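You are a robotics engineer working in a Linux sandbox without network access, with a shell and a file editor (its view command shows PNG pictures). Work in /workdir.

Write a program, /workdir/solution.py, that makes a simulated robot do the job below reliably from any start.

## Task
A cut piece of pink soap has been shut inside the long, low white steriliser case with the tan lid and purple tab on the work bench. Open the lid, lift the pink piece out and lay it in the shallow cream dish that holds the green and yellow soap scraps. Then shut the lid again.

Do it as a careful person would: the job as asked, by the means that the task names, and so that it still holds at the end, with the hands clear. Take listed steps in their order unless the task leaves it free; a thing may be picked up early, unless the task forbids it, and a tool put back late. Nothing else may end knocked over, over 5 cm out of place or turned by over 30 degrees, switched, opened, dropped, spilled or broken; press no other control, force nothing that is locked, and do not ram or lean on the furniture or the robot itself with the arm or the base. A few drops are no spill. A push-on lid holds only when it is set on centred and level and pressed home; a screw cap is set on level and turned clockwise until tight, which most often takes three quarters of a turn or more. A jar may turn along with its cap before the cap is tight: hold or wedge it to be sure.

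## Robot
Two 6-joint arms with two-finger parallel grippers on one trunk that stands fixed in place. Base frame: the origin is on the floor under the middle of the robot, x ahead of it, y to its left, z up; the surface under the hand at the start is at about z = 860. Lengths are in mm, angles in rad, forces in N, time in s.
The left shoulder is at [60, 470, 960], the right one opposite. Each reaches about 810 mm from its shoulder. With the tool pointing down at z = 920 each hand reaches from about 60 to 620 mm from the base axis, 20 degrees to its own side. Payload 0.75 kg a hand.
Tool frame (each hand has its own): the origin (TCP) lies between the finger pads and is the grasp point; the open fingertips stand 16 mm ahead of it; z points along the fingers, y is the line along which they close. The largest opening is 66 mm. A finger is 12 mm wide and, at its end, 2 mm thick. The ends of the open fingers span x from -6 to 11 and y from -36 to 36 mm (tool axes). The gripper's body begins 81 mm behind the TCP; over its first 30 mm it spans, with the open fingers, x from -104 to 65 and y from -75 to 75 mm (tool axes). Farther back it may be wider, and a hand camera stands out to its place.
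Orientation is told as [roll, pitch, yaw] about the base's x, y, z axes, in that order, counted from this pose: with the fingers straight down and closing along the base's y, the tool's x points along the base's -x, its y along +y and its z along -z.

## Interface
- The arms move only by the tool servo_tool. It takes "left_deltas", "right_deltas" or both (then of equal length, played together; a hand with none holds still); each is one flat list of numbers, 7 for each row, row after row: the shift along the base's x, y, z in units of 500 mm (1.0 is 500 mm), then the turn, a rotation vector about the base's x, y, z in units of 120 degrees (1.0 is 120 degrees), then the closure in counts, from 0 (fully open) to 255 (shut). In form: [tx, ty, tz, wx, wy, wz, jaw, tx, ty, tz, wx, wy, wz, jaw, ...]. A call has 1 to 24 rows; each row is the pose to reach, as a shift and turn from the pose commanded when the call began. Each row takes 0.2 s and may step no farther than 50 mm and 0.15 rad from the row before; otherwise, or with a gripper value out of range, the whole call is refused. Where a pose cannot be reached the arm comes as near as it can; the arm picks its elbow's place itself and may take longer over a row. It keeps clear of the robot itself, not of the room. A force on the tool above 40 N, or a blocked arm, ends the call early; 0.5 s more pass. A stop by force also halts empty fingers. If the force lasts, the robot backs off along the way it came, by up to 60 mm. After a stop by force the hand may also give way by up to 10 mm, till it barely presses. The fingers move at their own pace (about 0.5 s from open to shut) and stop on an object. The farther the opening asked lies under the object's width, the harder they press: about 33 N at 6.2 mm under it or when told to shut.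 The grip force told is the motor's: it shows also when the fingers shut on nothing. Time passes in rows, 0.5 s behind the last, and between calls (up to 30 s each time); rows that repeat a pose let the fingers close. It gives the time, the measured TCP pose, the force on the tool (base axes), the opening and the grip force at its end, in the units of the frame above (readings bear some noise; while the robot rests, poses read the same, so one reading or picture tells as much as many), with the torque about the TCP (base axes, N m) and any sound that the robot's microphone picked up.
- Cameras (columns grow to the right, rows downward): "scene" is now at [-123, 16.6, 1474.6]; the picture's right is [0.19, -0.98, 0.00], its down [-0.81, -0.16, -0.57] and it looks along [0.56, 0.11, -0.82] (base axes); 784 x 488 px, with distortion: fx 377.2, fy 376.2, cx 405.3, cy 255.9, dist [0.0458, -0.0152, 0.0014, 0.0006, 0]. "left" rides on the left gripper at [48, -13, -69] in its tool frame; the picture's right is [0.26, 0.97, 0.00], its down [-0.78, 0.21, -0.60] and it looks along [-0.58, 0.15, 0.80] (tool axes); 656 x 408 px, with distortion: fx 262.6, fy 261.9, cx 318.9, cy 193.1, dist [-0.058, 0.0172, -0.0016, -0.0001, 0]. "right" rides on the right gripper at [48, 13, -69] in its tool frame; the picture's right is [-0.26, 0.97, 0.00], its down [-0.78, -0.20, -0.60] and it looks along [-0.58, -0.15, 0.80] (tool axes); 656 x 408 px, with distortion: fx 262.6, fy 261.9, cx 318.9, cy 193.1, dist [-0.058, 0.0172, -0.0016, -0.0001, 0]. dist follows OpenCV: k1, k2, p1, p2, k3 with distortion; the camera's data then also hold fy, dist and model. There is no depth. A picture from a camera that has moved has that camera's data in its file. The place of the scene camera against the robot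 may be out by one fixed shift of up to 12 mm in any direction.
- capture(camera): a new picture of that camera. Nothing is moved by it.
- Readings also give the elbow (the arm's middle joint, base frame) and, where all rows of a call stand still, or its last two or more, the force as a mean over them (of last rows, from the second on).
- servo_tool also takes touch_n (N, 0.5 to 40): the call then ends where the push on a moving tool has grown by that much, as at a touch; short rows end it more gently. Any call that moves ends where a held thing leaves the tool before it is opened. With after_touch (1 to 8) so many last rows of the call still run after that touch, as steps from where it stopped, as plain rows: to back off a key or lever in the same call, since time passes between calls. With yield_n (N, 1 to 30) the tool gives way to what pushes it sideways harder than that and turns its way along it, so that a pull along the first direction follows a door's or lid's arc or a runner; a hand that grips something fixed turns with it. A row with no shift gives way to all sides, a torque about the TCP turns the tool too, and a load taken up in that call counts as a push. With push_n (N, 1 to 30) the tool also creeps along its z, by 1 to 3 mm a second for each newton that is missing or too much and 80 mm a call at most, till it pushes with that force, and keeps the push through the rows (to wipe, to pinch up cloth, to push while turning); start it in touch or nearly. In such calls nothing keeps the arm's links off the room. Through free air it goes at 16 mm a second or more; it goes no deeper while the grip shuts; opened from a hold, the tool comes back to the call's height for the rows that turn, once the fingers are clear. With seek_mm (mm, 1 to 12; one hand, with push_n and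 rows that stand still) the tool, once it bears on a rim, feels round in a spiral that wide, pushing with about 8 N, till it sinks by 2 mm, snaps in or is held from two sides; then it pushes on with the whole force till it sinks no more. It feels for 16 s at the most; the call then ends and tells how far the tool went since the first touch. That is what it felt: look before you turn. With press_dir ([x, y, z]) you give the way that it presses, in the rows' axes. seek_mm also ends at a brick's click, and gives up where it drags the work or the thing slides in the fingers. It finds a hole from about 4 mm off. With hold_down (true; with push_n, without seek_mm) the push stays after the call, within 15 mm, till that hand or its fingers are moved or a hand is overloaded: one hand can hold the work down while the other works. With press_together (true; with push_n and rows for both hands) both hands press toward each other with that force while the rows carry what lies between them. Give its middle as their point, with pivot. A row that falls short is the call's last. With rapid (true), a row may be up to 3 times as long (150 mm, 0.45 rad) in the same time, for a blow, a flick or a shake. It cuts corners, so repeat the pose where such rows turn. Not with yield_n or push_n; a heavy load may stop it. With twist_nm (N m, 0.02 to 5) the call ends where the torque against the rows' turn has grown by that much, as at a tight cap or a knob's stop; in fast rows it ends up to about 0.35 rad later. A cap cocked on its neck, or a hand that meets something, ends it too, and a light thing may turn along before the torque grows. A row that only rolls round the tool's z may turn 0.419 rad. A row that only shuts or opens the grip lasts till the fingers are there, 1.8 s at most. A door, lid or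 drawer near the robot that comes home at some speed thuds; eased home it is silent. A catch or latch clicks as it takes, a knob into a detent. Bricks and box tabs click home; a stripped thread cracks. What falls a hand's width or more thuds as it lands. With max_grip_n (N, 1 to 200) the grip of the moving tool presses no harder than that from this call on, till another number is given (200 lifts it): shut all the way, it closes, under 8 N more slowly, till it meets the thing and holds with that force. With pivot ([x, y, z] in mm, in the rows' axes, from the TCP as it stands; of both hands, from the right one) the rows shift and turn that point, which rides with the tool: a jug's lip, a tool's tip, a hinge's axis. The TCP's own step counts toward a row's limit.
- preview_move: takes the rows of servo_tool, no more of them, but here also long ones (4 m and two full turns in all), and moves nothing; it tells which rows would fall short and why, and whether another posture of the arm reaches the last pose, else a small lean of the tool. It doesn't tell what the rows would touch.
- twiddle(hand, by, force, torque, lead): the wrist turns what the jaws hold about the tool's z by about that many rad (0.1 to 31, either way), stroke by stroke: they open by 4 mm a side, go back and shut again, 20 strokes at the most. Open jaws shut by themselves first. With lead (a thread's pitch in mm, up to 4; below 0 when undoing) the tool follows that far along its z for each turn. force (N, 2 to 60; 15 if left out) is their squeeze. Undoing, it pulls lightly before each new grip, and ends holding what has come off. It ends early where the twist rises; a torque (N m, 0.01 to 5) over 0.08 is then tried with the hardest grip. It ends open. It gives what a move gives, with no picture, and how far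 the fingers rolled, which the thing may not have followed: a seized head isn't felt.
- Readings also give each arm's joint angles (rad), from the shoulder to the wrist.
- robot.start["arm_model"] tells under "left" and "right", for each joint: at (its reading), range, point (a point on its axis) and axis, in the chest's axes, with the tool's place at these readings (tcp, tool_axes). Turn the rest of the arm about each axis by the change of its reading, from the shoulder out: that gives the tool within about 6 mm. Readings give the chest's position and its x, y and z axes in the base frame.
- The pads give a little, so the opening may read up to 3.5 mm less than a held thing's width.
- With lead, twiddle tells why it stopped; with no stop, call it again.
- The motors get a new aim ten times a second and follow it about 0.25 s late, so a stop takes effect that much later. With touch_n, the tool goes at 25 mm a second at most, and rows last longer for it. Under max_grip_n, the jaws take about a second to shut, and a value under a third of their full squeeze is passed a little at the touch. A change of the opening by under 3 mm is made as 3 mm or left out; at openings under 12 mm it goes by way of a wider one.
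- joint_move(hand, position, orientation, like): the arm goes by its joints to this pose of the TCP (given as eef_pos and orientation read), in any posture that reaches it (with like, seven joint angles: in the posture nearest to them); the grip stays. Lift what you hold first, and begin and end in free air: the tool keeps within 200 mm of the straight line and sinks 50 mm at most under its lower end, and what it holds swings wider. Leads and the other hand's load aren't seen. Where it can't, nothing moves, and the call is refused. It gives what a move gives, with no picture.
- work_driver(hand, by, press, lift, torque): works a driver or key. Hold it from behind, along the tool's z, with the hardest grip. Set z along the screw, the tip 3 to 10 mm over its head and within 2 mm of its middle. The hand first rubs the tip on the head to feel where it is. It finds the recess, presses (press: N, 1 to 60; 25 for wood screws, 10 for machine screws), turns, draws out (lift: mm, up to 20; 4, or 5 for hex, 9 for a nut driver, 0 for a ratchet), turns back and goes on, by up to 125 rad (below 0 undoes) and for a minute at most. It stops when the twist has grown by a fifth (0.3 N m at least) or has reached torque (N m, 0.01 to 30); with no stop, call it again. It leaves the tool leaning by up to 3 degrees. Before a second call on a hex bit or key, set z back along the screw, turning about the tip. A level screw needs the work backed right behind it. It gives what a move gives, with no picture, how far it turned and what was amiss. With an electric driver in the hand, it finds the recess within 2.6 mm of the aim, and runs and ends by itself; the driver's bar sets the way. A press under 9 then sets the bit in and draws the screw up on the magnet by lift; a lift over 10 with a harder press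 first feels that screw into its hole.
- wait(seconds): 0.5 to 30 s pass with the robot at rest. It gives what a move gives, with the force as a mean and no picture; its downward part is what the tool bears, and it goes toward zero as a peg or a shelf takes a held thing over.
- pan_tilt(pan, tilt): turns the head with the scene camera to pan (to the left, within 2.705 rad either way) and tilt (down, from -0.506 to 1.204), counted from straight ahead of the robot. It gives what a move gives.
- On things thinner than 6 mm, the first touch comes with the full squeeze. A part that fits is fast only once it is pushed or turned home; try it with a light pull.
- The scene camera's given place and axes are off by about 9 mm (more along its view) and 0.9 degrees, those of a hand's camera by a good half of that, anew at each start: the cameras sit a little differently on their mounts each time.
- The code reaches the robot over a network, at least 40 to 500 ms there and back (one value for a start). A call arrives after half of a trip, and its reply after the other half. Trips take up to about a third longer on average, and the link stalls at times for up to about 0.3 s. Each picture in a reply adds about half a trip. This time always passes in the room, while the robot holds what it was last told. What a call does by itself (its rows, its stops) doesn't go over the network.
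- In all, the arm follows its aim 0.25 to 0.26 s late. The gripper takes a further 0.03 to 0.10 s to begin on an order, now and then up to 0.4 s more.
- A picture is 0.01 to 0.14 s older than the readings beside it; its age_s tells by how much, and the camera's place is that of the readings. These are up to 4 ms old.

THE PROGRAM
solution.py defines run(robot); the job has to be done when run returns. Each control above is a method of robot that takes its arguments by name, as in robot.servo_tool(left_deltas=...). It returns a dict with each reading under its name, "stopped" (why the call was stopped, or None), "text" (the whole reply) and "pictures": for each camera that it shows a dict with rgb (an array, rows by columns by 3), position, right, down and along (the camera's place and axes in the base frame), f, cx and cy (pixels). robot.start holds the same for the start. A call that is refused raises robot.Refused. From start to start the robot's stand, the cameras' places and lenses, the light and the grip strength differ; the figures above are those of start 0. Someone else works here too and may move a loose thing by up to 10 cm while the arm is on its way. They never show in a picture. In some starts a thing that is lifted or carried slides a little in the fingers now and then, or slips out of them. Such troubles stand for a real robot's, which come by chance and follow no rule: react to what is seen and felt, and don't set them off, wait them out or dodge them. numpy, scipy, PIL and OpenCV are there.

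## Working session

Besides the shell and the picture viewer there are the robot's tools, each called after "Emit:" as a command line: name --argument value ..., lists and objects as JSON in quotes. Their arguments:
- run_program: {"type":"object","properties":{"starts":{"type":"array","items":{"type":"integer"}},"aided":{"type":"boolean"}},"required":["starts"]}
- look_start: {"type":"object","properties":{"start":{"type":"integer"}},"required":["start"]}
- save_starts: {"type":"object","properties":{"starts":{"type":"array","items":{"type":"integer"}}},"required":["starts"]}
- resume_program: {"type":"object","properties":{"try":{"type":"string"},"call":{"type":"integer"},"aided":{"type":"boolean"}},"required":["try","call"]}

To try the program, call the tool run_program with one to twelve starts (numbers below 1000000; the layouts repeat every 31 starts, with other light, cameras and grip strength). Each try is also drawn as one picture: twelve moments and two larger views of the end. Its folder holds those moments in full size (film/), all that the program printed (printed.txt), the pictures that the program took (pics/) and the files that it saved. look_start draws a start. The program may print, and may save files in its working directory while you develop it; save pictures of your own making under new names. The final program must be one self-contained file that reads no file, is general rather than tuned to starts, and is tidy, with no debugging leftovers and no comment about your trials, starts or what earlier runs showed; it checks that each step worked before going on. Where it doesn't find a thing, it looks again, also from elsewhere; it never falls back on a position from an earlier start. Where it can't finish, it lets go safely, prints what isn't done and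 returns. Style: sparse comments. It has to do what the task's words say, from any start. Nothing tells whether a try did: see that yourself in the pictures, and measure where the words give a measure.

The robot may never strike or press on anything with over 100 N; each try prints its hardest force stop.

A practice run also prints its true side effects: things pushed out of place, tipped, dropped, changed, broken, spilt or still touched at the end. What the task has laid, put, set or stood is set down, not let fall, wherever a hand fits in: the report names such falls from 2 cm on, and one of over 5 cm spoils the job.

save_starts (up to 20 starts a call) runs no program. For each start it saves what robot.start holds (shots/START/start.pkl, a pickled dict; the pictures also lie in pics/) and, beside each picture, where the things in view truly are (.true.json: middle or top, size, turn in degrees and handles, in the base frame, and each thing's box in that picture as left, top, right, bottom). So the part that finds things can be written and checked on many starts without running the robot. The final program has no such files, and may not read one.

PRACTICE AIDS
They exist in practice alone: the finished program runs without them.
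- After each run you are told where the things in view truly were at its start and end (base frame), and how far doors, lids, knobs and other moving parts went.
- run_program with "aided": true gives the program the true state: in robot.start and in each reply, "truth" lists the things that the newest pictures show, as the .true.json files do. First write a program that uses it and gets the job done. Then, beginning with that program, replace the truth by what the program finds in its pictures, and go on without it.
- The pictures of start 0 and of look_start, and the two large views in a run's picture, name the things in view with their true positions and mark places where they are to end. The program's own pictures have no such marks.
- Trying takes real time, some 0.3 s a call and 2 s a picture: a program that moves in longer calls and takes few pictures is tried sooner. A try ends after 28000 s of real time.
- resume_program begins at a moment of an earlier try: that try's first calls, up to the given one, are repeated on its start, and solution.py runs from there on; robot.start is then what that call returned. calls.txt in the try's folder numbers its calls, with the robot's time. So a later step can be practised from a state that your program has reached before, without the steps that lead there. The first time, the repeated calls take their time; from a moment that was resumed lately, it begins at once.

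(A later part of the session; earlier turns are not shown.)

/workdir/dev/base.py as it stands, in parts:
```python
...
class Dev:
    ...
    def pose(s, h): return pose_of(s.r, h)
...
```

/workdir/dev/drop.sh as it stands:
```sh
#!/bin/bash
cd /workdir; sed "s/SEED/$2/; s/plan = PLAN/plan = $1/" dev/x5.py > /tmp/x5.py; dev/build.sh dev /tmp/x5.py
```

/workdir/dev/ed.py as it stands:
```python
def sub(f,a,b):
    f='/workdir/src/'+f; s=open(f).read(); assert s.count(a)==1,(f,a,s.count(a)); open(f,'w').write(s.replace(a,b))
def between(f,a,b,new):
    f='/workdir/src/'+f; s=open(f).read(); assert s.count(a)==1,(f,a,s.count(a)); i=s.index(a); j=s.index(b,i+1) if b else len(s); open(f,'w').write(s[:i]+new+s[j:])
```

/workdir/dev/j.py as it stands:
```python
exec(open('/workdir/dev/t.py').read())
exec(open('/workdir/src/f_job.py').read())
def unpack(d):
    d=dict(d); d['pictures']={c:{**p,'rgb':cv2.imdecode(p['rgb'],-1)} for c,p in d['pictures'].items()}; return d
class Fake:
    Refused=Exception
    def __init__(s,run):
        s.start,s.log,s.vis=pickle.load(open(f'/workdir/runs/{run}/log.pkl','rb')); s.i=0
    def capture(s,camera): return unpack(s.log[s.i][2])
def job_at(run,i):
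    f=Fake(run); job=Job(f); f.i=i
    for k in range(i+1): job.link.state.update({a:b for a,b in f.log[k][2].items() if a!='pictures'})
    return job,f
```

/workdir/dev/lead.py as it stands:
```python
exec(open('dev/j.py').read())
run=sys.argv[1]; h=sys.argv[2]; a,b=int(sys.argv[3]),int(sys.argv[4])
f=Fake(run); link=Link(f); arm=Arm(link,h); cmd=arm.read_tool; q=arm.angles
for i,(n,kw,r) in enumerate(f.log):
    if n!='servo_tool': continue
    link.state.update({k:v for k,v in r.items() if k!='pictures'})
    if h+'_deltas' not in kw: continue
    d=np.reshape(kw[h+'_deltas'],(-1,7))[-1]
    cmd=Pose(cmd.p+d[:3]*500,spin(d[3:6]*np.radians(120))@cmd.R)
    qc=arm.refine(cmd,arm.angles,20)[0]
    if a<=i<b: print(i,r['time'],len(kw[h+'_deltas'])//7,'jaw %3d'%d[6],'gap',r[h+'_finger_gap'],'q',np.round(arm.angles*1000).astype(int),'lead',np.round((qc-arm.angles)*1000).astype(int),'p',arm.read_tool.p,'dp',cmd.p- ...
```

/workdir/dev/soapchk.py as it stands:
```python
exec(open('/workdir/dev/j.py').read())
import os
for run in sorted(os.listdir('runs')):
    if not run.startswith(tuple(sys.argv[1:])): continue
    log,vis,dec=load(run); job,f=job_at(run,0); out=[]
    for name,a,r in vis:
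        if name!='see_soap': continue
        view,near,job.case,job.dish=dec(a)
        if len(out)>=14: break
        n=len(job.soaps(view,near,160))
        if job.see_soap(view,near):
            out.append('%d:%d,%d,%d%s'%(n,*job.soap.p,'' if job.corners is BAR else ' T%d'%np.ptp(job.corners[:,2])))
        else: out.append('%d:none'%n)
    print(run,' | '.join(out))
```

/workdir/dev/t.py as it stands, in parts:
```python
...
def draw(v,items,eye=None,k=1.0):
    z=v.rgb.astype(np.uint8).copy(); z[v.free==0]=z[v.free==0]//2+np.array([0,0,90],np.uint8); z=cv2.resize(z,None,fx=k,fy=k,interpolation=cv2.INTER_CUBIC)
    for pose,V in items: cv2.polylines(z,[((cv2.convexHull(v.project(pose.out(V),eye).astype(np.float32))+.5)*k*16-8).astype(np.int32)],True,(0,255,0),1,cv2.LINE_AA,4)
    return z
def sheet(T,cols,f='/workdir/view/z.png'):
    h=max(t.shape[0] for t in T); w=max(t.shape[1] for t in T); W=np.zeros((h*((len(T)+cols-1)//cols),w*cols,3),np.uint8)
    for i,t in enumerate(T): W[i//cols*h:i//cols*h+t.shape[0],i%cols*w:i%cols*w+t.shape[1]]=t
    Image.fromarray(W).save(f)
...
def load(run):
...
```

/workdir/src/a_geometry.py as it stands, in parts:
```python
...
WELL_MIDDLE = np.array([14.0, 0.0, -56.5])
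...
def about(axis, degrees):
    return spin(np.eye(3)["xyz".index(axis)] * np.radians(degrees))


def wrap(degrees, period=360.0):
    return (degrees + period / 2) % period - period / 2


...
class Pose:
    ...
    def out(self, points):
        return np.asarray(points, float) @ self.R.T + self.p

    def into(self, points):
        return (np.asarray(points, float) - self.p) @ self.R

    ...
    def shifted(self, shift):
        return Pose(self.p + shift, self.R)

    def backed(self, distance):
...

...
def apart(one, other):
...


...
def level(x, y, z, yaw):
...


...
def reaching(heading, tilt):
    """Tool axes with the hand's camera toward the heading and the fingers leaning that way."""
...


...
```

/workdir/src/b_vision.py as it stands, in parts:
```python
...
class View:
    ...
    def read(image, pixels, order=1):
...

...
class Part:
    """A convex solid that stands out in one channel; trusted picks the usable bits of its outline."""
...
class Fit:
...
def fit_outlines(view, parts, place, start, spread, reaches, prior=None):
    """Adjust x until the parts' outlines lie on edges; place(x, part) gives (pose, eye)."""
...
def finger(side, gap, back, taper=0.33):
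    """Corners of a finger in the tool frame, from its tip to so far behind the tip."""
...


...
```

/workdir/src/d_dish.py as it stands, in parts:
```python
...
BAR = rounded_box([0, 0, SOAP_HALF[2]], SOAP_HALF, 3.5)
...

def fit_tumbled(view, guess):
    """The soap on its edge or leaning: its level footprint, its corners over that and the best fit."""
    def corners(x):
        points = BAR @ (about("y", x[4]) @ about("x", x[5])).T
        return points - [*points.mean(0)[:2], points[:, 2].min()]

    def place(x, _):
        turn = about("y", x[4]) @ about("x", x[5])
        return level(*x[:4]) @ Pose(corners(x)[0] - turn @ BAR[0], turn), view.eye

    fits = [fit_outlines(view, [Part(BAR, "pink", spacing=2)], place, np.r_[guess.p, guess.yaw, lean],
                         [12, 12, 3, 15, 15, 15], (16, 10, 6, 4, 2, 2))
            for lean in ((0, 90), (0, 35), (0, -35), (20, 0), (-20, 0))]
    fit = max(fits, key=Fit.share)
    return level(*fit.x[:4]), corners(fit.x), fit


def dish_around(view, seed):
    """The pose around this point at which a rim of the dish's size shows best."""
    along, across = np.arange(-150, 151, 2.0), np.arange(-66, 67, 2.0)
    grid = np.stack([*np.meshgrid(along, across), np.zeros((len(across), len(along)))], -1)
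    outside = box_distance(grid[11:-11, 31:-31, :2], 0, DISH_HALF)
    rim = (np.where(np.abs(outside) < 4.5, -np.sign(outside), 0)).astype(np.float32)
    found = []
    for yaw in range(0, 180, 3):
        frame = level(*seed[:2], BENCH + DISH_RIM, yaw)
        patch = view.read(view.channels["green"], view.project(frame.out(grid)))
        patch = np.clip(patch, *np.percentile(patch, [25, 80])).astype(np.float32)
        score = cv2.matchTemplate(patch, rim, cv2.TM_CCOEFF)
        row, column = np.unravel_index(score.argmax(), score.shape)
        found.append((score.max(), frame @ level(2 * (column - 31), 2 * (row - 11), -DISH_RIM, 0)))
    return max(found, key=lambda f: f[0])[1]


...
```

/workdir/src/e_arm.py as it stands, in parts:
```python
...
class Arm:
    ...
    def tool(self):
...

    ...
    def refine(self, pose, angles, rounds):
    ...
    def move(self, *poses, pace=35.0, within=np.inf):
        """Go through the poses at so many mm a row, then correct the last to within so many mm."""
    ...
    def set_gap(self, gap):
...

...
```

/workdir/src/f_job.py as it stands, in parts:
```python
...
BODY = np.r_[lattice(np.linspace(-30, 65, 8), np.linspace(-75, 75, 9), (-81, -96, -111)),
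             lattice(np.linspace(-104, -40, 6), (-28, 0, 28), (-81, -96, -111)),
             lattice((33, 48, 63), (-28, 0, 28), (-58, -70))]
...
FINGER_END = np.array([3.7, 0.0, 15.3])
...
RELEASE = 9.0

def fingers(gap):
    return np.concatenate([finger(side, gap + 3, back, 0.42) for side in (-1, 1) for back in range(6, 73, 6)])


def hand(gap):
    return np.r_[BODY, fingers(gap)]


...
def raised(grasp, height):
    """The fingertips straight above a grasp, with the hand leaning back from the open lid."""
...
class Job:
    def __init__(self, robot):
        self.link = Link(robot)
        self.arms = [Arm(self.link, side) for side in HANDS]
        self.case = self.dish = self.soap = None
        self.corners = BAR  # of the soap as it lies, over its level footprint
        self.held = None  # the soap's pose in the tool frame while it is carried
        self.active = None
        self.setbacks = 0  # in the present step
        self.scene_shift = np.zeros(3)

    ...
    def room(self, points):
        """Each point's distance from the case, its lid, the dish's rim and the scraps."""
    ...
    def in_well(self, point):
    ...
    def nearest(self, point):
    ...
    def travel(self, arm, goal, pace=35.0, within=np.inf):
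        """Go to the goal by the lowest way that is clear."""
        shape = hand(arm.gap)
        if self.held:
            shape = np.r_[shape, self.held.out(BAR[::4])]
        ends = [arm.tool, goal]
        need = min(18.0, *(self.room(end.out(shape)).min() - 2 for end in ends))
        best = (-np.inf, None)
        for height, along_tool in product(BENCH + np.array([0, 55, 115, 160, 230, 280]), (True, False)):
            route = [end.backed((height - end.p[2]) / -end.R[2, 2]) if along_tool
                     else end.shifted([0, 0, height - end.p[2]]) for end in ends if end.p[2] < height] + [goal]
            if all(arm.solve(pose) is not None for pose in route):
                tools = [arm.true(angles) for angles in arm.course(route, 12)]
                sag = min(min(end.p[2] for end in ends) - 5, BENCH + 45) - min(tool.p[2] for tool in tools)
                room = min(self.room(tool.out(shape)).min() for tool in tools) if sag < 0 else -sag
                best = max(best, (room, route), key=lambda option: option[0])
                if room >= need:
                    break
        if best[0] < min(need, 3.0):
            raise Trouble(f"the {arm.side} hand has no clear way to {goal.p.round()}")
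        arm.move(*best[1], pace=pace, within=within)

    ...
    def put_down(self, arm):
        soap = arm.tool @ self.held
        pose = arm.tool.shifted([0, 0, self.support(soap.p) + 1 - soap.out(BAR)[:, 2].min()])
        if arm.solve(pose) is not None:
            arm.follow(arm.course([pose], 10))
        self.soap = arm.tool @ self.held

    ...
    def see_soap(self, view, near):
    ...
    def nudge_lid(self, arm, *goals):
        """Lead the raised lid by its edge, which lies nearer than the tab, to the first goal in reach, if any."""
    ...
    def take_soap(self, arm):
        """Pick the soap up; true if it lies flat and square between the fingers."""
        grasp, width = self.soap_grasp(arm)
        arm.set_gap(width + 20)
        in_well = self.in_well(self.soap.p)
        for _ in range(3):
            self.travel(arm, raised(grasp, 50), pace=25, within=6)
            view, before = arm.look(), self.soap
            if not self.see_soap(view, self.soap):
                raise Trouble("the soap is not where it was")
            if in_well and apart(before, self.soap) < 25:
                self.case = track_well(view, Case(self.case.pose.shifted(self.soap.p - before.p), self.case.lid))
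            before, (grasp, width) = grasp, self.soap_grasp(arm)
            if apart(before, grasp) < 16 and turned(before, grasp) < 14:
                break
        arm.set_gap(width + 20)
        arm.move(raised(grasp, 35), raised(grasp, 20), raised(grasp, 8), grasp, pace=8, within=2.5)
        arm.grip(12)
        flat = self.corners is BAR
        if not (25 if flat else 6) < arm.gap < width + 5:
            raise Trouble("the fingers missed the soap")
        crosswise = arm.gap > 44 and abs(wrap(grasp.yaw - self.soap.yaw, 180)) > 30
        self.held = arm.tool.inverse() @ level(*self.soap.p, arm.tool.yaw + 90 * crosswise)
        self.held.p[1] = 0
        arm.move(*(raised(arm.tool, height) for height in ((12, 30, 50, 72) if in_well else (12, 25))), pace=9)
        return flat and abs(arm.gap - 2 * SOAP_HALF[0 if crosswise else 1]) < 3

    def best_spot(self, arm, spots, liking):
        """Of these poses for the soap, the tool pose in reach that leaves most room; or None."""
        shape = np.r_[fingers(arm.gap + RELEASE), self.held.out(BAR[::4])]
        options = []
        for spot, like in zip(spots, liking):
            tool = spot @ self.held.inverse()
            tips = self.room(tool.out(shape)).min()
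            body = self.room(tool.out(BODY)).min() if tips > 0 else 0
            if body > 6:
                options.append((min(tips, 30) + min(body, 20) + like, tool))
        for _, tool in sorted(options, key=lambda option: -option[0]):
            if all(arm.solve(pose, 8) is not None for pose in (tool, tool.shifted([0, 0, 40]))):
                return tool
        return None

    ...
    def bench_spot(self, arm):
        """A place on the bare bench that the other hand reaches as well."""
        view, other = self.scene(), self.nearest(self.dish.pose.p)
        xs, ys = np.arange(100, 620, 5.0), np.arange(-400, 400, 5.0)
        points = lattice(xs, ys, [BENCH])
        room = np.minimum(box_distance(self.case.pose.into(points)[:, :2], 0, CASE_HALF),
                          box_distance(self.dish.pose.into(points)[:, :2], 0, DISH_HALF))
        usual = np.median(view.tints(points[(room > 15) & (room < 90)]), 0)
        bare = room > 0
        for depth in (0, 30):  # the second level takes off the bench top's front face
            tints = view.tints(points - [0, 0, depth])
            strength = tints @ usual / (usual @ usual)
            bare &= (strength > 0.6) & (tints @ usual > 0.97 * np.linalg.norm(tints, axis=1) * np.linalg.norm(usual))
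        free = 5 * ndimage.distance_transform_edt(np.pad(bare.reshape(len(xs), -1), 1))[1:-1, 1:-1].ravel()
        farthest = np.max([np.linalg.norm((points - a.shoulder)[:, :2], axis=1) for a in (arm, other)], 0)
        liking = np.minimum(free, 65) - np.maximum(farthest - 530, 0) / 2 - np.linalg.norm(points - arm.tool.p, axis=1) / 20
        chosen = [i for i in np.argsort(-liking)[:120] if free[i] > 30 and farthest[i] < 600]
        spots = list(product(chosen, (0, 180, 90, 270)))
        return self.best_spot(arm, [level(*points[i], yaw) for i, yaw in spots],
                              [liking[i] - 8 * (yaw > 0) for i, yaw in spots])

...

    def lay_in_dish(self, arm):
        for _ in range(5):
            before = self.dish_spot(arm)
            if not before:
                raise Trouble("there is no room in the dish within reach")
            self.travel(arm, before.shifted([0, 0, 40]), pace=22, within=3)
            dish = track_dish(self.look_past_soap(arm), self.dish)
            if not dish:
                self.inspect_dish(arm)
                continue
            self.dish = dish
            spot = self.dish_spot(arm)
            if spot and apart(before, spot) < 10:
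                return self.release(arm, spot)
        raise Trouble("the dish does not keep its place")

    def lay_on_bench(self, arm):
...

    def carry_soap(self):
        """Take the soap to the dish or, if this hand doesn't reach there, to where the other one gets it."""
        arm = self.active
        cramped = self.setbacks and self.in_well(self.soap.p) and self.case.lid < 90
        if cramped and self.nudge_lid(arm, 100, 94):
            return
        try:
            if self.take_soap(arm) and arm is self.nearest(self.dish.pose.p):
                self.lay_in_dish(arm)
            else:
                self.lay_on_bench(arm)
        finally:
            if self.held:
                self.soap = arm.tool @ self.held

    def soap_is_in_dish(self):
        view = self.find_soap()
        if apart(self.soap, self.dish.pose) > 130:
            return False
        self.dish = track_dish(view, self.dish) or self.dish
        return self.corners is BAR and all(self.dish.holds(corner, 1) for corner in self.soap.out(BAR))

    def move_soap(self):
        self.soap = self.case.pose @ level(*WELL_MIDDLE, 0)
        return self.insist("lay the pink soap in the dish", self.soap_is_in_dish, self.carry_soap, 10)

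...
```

```bash
cd /workdir; for s in 21 23; do echo == $s; grep -E "TRUE soap scrap \[|take_soap|soap_grasp|release|see_soap True" runs/021_start$s/trace.txt | cut -c1-125 | sed -n 12,40p; done
```

```text
== 21
[63 156.4] take_soap [-7.8  0.  17.7] y-0.1 t10.2 29.2
[64 ]    TRUE soap scrap [477.0, 97.0, 957.0] 85.0 10
[73 ]    TRUE soap scrap [472.0, 37.0, 902.0] 80.0 90
[95 ] see_soap True [463.1  37.1 881. ] y79.6 t0.0
[124 ] see_soap True [280.1  82.8 859.4] y83.8 t0.0
[124 ] soap_grasp [279.5  76.5 879.2] y83.8 t10.0 30.255147135702046 room 51.9 63.2
[157 ] see_soap True [479.6  42.5 877.2] y77.3 t0.0
[165 ] see_soap True [479.5  41.8 876.5] y79.3 t0.0
[165 ] soap_grasp [478.2  42.2 903. ] y-88.7 t10.0 15.14524288015334 room -0.7 -1.0
[196 ] see_soap True [478.   36.5 878.1] y76.9 t0.0
== 23
[62 161.0] take_soap [-3.9  0.  19.7] y-0.0 t5.6 29.4
[63 ]    TRUE soap scrap [478.0, 100.0, 952.0] 91.0 9
[72 ]    TRUE soap scrap [482.0, 55.0, 883.0] -164.0 0
[72 ] see_soap True [478.1  54.8 877.8] y106.0 t0.0
[72 ] soap_grasp [472.7  54.9 894.6] y4.0 t14.0 52.04814041690172 room 14.6 3.2
[74 ] see_soap True [477.4  53.9 877.6] y105.9 t0.0
[74 ] soap_grasp [470.2  53.4 894.3] y3.9 t14.0 52.04814041690172 room 17.4 1.0
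[84 ]    TRUE soap scrap [483.0, 54.0, 883.0] -163.0 0
[84 ] see_soap True [478.4  53.5 878.2] y106.7 t0.0
[84 ] soap_grasp [477.1  53.1 894.9] y16.7 t14.0 48.0 room 2.3 3.0
[86 ] see_soap True [478.1  52.5 877.7] y106.5 t0.0
[86 ] soap_grasp [474.9  51.6 894.4] y16.5 t14.0 48.0 room 5.0 1.0
[96 ]    TRUE soap scrap [482.0, 53.0, 883.0] -162.0 0
[96 ] see_soap True [478.1  52.6 876.9] y107.4 t0.0
[96 ] soap_grasp [476.9  52.2 893.6] y17.4 t14.0 48.0 room 4.0 2.9
[99 ] see_soap True [477.5  51.8 877.7] y107.2 t0.0
[99 ] soap_grasp [476.3  51.4 894.4] y17.2 t14.0 48.0 room 5.4 1.1
[110 ] see_soap True [477.8  52.3 876.8] y106.8 t0.0
[110 ] soap_grasp [476.6  51.9 893.5] y16.8 t14.0 48.0 room 5.9 3.0
[112 ] see_soap True [477.6  51.3 877.7] y107.3 t0.0
[112 ] soap_grasp [475.4  50.7 894.5] y17.3 t10.0 48.0 room 0.5 3.9
[122 ]    TRUE soap scrap [482.0, 52.0, 883.0] -162.0 0
[122 ] see_soap True [477.3  51.8 878.2] y107.2 t0.0
[122 ] soap_grasp [475.1  51.2 895. ] y17.2 t10.0 48.0 room 1.6 6.8
[124 ] see_soap True [476.9  50.8 877.6] y107.9 t0.0
[124 ] soap_grasp [474.7  50.1 894.4] y17.9 t10.0 48.0 room 1.6 3.8
[135 ] see_soap True [477.5  51.5 877.2] y108.1 t0.0
[135 ] soap_grasp [476.3  51.1 893.9] y18.1 t14.0 48.0 room 6.7 3.0
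[137 ] see_soap True [477.3  50.5 877.5] y108.2 t0.0
```

```bash
cd /workdir; python3 dev/lead.py 021_start23 left 74 90 2>&1 | cut -c1-40,118-230; python3 - <<'E'
exec(open('/workdir/dev/j.py').read())
T=[]
for run,idx in (('021_start21',(72,123,164)),('021_start23',(85,))):
  log,vis,dec=load(run)
  job,f=job_at(run,0)
  for name,a,r in vis:
    if name!='see_soap': continue
    view,near,job.case,job.dish=dec(a)
    if view.index not in idx: continue
    ok=job.see_soap(view,near)
    T.append(draw(view,[(job.soap,job.corners)] if ok else [],k=.9))
sheet(T,2)
E
```

```text
74 196.4 8 jaw   0 gap 65.0 q [  857   7.2] dp [  1.3  -4.4 -13.8] F [-16.0, 19.5, 7.7]
75 197.9 3 jaw   0 gap 65.0 q [  859   7.7] dp [ 1.9 -6.4 -7.4] F [-16.7, 23.6, 4.1]
76 204.1 6 jaw 255 gap 0.0 q [  859   789] dp [ 3.6 -3.7  9.3] F [2.8, -4.8, 1.8]
77 206.3 6 jaw 255 gap 0.0 q [  859   782] dp [ 4.  -4.2 11.7] F [-8.9, 10.6, -3.6]
78 208.4 6 jaw 255 gap 0.0 q [  859   782] dp [ 3.4 -4.  12. ] F [-6.7, 8.1, -3.4]
79 210.1 3 jaw 139 gap 30.0 q [  859   7.6] dp [ 3.6 -2.8  9.6] F [-12.2, 13.6, -4.1]
80 212.2 5 jaw 139 gap 30.0 q [  877   7.7] dp [ 1.4 -2.3 28.1] F [2.4, -1.2, -7.8]
81 214.6 6 jaw 139 gap 30.0 q [  852   5101.3] dp [-2.4  5.  26. ] F [0.8, -1.5, -5.9]
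82 216.7 3 jaw   0 gap 66.0 q [  852   5102.1] dp [-0.7  3.2 15.7] F [9.5, -11.6, 6.0]
84 224.8 9 jaw   0 gap 66.0 q [  920   7.3] dp [ 2.5 -2.2 -0.3] F [-4.8, 7.5, 2.0]
86 231.6 9 jaw   0 gap 64.6 q [  862   8. ] dp [ -0.1  -2.7 -19.9] F [-19.1, 22.7, 10.5]
87 233.2 3 jaw   0 gap 64.6 q [  862   8.6] dp [ -2.4  -4.3 -13.8] F [5.6, -3.3, 17.6]
88 239.1 6 jaw 255 gap 0.0 q [  865   844] dp [ 4.5 -3.2 23. ] F [18.6, -22.6, 2.0]
89 241.2 6 jaw 255 gap 0.0 q [  865   842] dp [ 3.5 -4.1 22.1] F [11.5, -13.9, 1.1]
```

View /workdir/view/z.png

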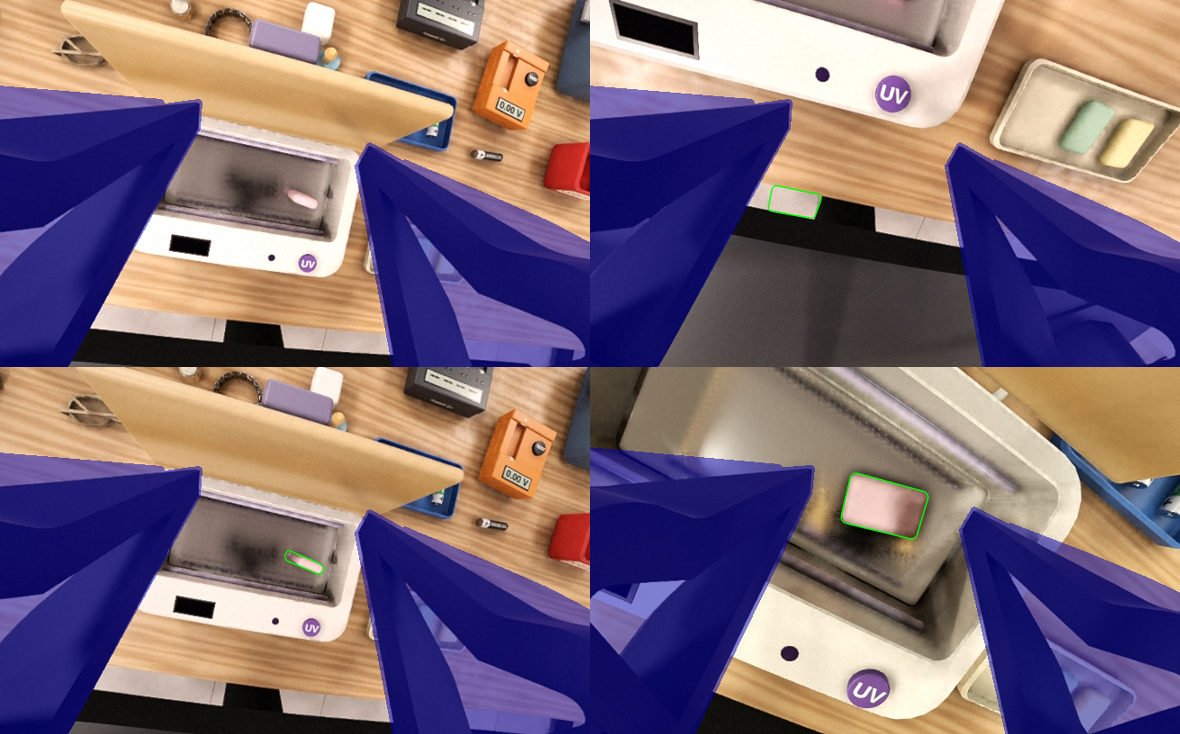

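```bash
cd /workdir; grep -E "calibrate left|track_well|      move" runs/021_start23/trace.txt | awk -F'[][ ]+' '($2>70 && $2<102) || /calibrate/' | cut -c1-150; python3 - <<'E'
exec(open('/workdir/dev/j.py').read())
run='021_start23'
log,vis,dec=load(run)
for i0,i in ((73,75),(85,87)):
    job,f=job_at(run,i); arm=job.arms[0]
    j0,_=job_at(run,i0)
    (view,case),res=[(dec(a),dec(r)) for n,a,r in vis if n=='track_well' and a[1][1]==i0][0]
    a0=j0.arms[0]; arm.offsets=a0.refine(view.tool,a0.angles,30)[0]-a0.angles
    job.case=res; t=arm.tool
    print('tool in case',res.pose.into(t.p),t.yaw-res.pose.yaw,'room',job.room(t.out(fingers(arm.gap))).min(),job.room(t.out(BODY)).min())
    print(' wall in tool',t.into(res.pose.out([(x,-102,0) for x in (-20,0,20,40)])).round().tolist())
    print(' front wall in tool',t.into(res.pose.out([(-33.5,y,0) for y in (-90,-60,-30,0)])).round().tolist())
E
```

```text
[13 ] calibrate left [-0.  -0.3  0.2  0.3  1.1  1.1] shift [-3.4  2.8 -0.9] lean [-0.3  0.9  1.2]
[73 189.3]       move l 8 [470.4  54.7 943.1] miss [-1.6  0.8  0.9] push [0. 0. 0.] q3 1.00
[74 ]   track_well Case([462.1  98.8 935.5] y-0.5 t0.0 lid 100.1)
[75 196.4]       move l 8 [470.2  53.4 894.3] miss [ 0.8  0.6 11.6] push [0. 5. 0.] q3 0.91
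[76 197.9]       move l 2 [470.2  53.4 894.3] miss [ 0.9  0.8 12.2] push [0.7 3.5 0. ] q3 0.90
[81 212.2]       move l 4 [461.1  51.  958.8] miss [ 0.7 -1.5 -3.4] push [ 0.  -0.4  0. ] q3 0.80
[82 214.6]       move l 6 [ 497.1   98.6 1100.5] miss [ 1.5 -2.   0.3] push [0. 0. 0.] q3 0.78
[85 224.8]       move l 8 [474.9  52.5 943.4] miss [-2.4  2.9  2.5] push [0. 0. 0.] q3 0.82
[86 ]   track_well Case([462.1  98.5 935.5] y0.0 t0.0 lid 102.0)
[87 231.6]       move l 9 [474.9  51.6 894.4] miss [ 3.2  0.5 19.5] push [0.  7.5 0.3] q3 0.75
[88 233.2]       move l 2 [474.9  51.6 894.4] miss [ 3.2  0.  19.1] push [0.4 6.3 2.8] q3 0.76
[93 247.4]       move l 4 [464.9  45.1 967.7] miss [ 2.9 -2.4  9.7] push [0. 0. 0.] q3 0.58
[94 249.5]       move l 5 [ 497.1   98.5 1100.5] miss [-1.9 -0.9  4.8] push [0. 0. 0.] q3 0.79
[97 259.9]       move l 8 [474.7  51.5 942.1] miss [0.5 1.4 6. ] push [0. 0. 0.] q3 0.80
[98 261.3]       move l 2 [474.7  51.5 942.1] miss [-1.   0.6 -2.3] push [0. 0. 0.] q3 0.78
[99 ]   track_well Case([460.9  97.5 935.5] y0.8 t0.0 lid 104.3)
[100 268.4]       move l 8 [476.3  51.4 894.4] miss [ 2.9 -0.2 20.4] push [0.  7.5 0.5] q3 0.71
[101 270.0]       move l 2 [476.3  51.4 894.4] miss [ 2.7  0.1 18.9] push [0.3 4.2 0.2] q3 0.76
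tool in case [  9.3 -44.6 -29. ] 4.384706669509196 room 6.94125229950869 19.808381549065366
 wall in tool [[-25.0, 55.0, -36.0], [-6.0, 57.0, -31.0], [13.0, 58.0, -26.0], [33.0, 60.0, -21.0]]
 front wall in tool [[-37.0, 42.0, -39.0], [-35.0, 13.0, -39.0], [-33.0, -17.0, -39.0], [-31.0, -47.0, -39.0]]
tool in case [ 16.  -46.9 -22. ] 16.91438189138416 room 7.955108615613426 8.852480536714332
 wall in tool [[-43.0, 43.0, -33.0], [-25.0, 49.0, -28.0], [-6.0, 55.0, -23.0], [12.0, 60.0, -18.0]]
 front wall in tool [[-52.0, 28.0, -36.0], [-44.0, -1.0, -35.0], [-35.0, -29.0, -33.0], [-27.0, -58.0, -32.0]]
```

```bash
cd /workdir; python3 - <<'E'
exec(open('dev/ed.py').read())
D='d_dish.py'
between(D,'def fit_tumbled(','def dish_around(','''def fit_tumbled(view, guess):
    """The soap standing or leaning: its level footprint (x the longer way), its corners over that, and the fit."""
    def over_footprint(x):
        turn = about("y", x[4]) @ about("x", x[5])
        points = BAR @ turn.T
        return Pose(-np.r_[points.mean(0)[:2], points[:, 2].min()], turn)

    def place(x, _):
        return level(*x[:4]) @ over_footprint(x), view.eye

    starts = ((0, 0, 90), (0, 0, 35), (0, 0, -35), (0, 20, 0), (0, -20, 0), (90, 90, 0), (45, 90, 0), (-45, 90, 0))
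    fit = max((fit_outlines(view, [Part(BAR, "pink", spacing=2)], place, np.r_[guess.p, guess.yaw + turn, lean],
                            [12, 12, 3, 15, 15, 15], (16, 10, 6, 4, 2, 2)) for turn, *lean in starts), key=Fit.share)
    corners = over_footprint(fit.x).out(BAR)
    _, (length, width), yaw = cv2.minAreaRect(corners[:, :2].astype(np.float32))
    yaw += 90 * (length < width)
    return level(*fit.x[:3], fit.x[3] + yaw), corners @ about("z", yaw), fit


''')
F='f_job.py'
between(F,'def fingers(gap):','def hand(gap):','''def fingers(gap):
    blades = [finger(side, gap + 3, back, 0.42) for side in (-1, 1) for back in range(6, 73, 6)]
    knuckles = [(x, side * (gap / 2 + 3 - 0.82 * z), z) for side in (-1, 1) for x in (-6, 18) for z in range(-12, -50, -6)]
    return np.concatenate([*blades, knuckles])


''')
sub(F,'[0, 55, 115, 160, 230, 280]','[0, 55, 115, 130, 160, 230, 280]')
between(F,'        spots = list(product(chosen','    def lay_in_dish(','''        standing = self.corners[:, 2].max() > 24  # it is set down aslant then, to sink on to its face
        spots = list(product(chosen, (0, 180, 90, 270), (-38, 38) if standing else (0,)))
        return self.best_spot(arm, [level(*points[i], yaw) @ Pose(np.zeros(3), about("x", lean)) for i, yaw, lean in spots],
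                              [liking[i] - 8 * (yaw > 0) for i, yaw, _ in spots])

    def release(self, arm, pose):
        lowest = (pose @ self.held).out(self.corners)[:, 2].min()
        pose = pose.shifted([0, 0, (pose @ self.held).p[2] - lowest + 0.5])
        arm.move(pose.shifted([0, 0, 18]), pose, pace=7, within=3)
        self.soap, self.held = arm.tool @ self.held, None
        arm.set_gap(arm.gap + RELEASE)
        arm.move(arm.tool.backed(36), pace=9)

''')
sub(F,'for pose in (tool, tool.shifted([0, 0, 40]))):','for pose in (tool, tool.shifted([0, 0, 40]), tool.backed(36))):')
sub(F,'''        if self.held:
            self.held = track_held''','''        if self.held and self.corners is BAR:
            self.held = track_held''')
sub(F,'''        crosswise = arm.gap > 44 and abs(wrap(grasp.yaw - self.soap.yaw, 180)) > 30
''','''        crosswise = abs(wrap(grasp.yaw - self.soap.yaw, 180)) > (30 if arm.gap > 44 else 60)
''')
between(F,'    def carry_soap(','    def soap_is_in_dish(','''    def slide_soap(self, arm, goal):
        """Draw the soap along the floor under the shut fingertips."""
        way, axes = (goal - self.soap.p) * [1, 1, 0], reaching(self.case.heading, 8)
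        top = self.soap.out([0, 0, self.corners[:, 2].max() - 6]) + 6 * way / np.linalg.norm(way)
        start = Pose(top - axes @ FINGER_END, axes)
        arm.set_gap(0)
        self.travel(arm, raised(start, 50), pace=25, within=4)
        arm.move(raised(start, 20), start, start.shifted(way), pace=7)
        arm.move(*(raised(start.shifted(way), height) for height in (20, 50, 72)), pace=9)

    def make_room(self, arm):
        """After a mishap in the well, open the lid wider or bring the soap from the wall; true if either was done."""
        if self.setbacks and self.case.lid < 90 and self.nudge_lid(arm, 100, 94):
            return True
        middle = self.case.pose @ level(*WELL_MIDDLE, 0)
        stuck, self.stuck = self.stuck and apart(self.soap, middle) > 12, False
        if stuck:
            self.slide_soap(arm, middle.p)
        return stuck

    def carry_soap(self):
        """Take the soap to the dish or, if this hand can't lay it there, to a bare place on the bench."""
        arm = self.active
        if self.in_well(self.soap.p) and self.make_room(arm):
            return
        self.stuck = True
        try:
            if self.take_soap(arm) and arm is self.nearest(self.dish.pose.p):
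                self.lay_in_dish(arm)
            else:
                self.lay_on_bench(arm)
        finally:
            if self.held:
                self.soap = arm.tool @ self.held

''')
sub(F,'''        self.held.p[1] = 0
''','''        self.held.p[1], self.stuck = 0, False
''')
sub(F,'''        self.active = None
''','''        self.stuck = False  # the last try at picking the soap up came to nothing
        self.active = None
''')
sub(F,'self.carry_soap, 10)','self.carry_soap, 14)')
sub(F,'''soap.out(BAR)[:, 2].min()])''','''soap.out(self.corners)[:, 2].min()])''')
sub(F,'self.held.out(BAR[::4])]\n        ends','self.held.out(self.corners[::4])]\n        ends')
sub(F,'self.held.out(BAR[::4])]\n        options','self.held.out(self.corners[::4])]\n        options')
E
python3 dev/soapchk.py 021_start21; sed -n '/def look_past_soap/,/def sight/p;/def best_spot/,/def dish_spot/p' src/f_job.py; dev/drop.sh "{('left','take_soap'):[(.4,1)],('left','lay_on_bench'):[(.1,.5)],('right','lay_in_dish'):[(.5,1)]}" a
```

```text
021_start21 1:488,102,877 | 2:485,101,877 | 1:485,100,877 | 2:485,100,880 | 3:483,99,877 | 0:none | 0:none | 0:none | 1:none | 1:463,37,881 T30 | 0:none | 1:none | 0:none | 0:none
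    def look_past_soap(self, arm):
        view = arm.look()
        if self.held and self.corners is BAR:
            self.held = track_held(view, self.held) or self.held
            view.hide((arm.tool @ self.held).out(BAR))
        return view

    def sight(self, arm, thing, station):
    def best_spot(self, arm, spots, liking):
        """Of these poses for the soap, the tool pose in reach that leaves most room; or None."""
        shape = np.r_[fingers(arm.gap + RELEASE), self.held.out(self.corners[::4])]
        options = []
        for spot, like in zip(spots, liking):
            tool = spot @ self.held.inverse()
            tips = self.room(tool.out(shape)).min()
            body = self.room(tool.out(BODY)).min() if tips > 0 else 0
            if body > 6:
                options.append((min(tips, 30) + min(body, 20) + like, tool))
        for _, tool in sorted(options, key=lambda option: -option[0]):
            if all(arm.solve(pose, 8) is not None for pose in (tool, tool.shifted([0, 0, 40]), tool.backed(36))):
                return tool
        return None

    def dish_spot(self, arm):
1560 solution.py
```

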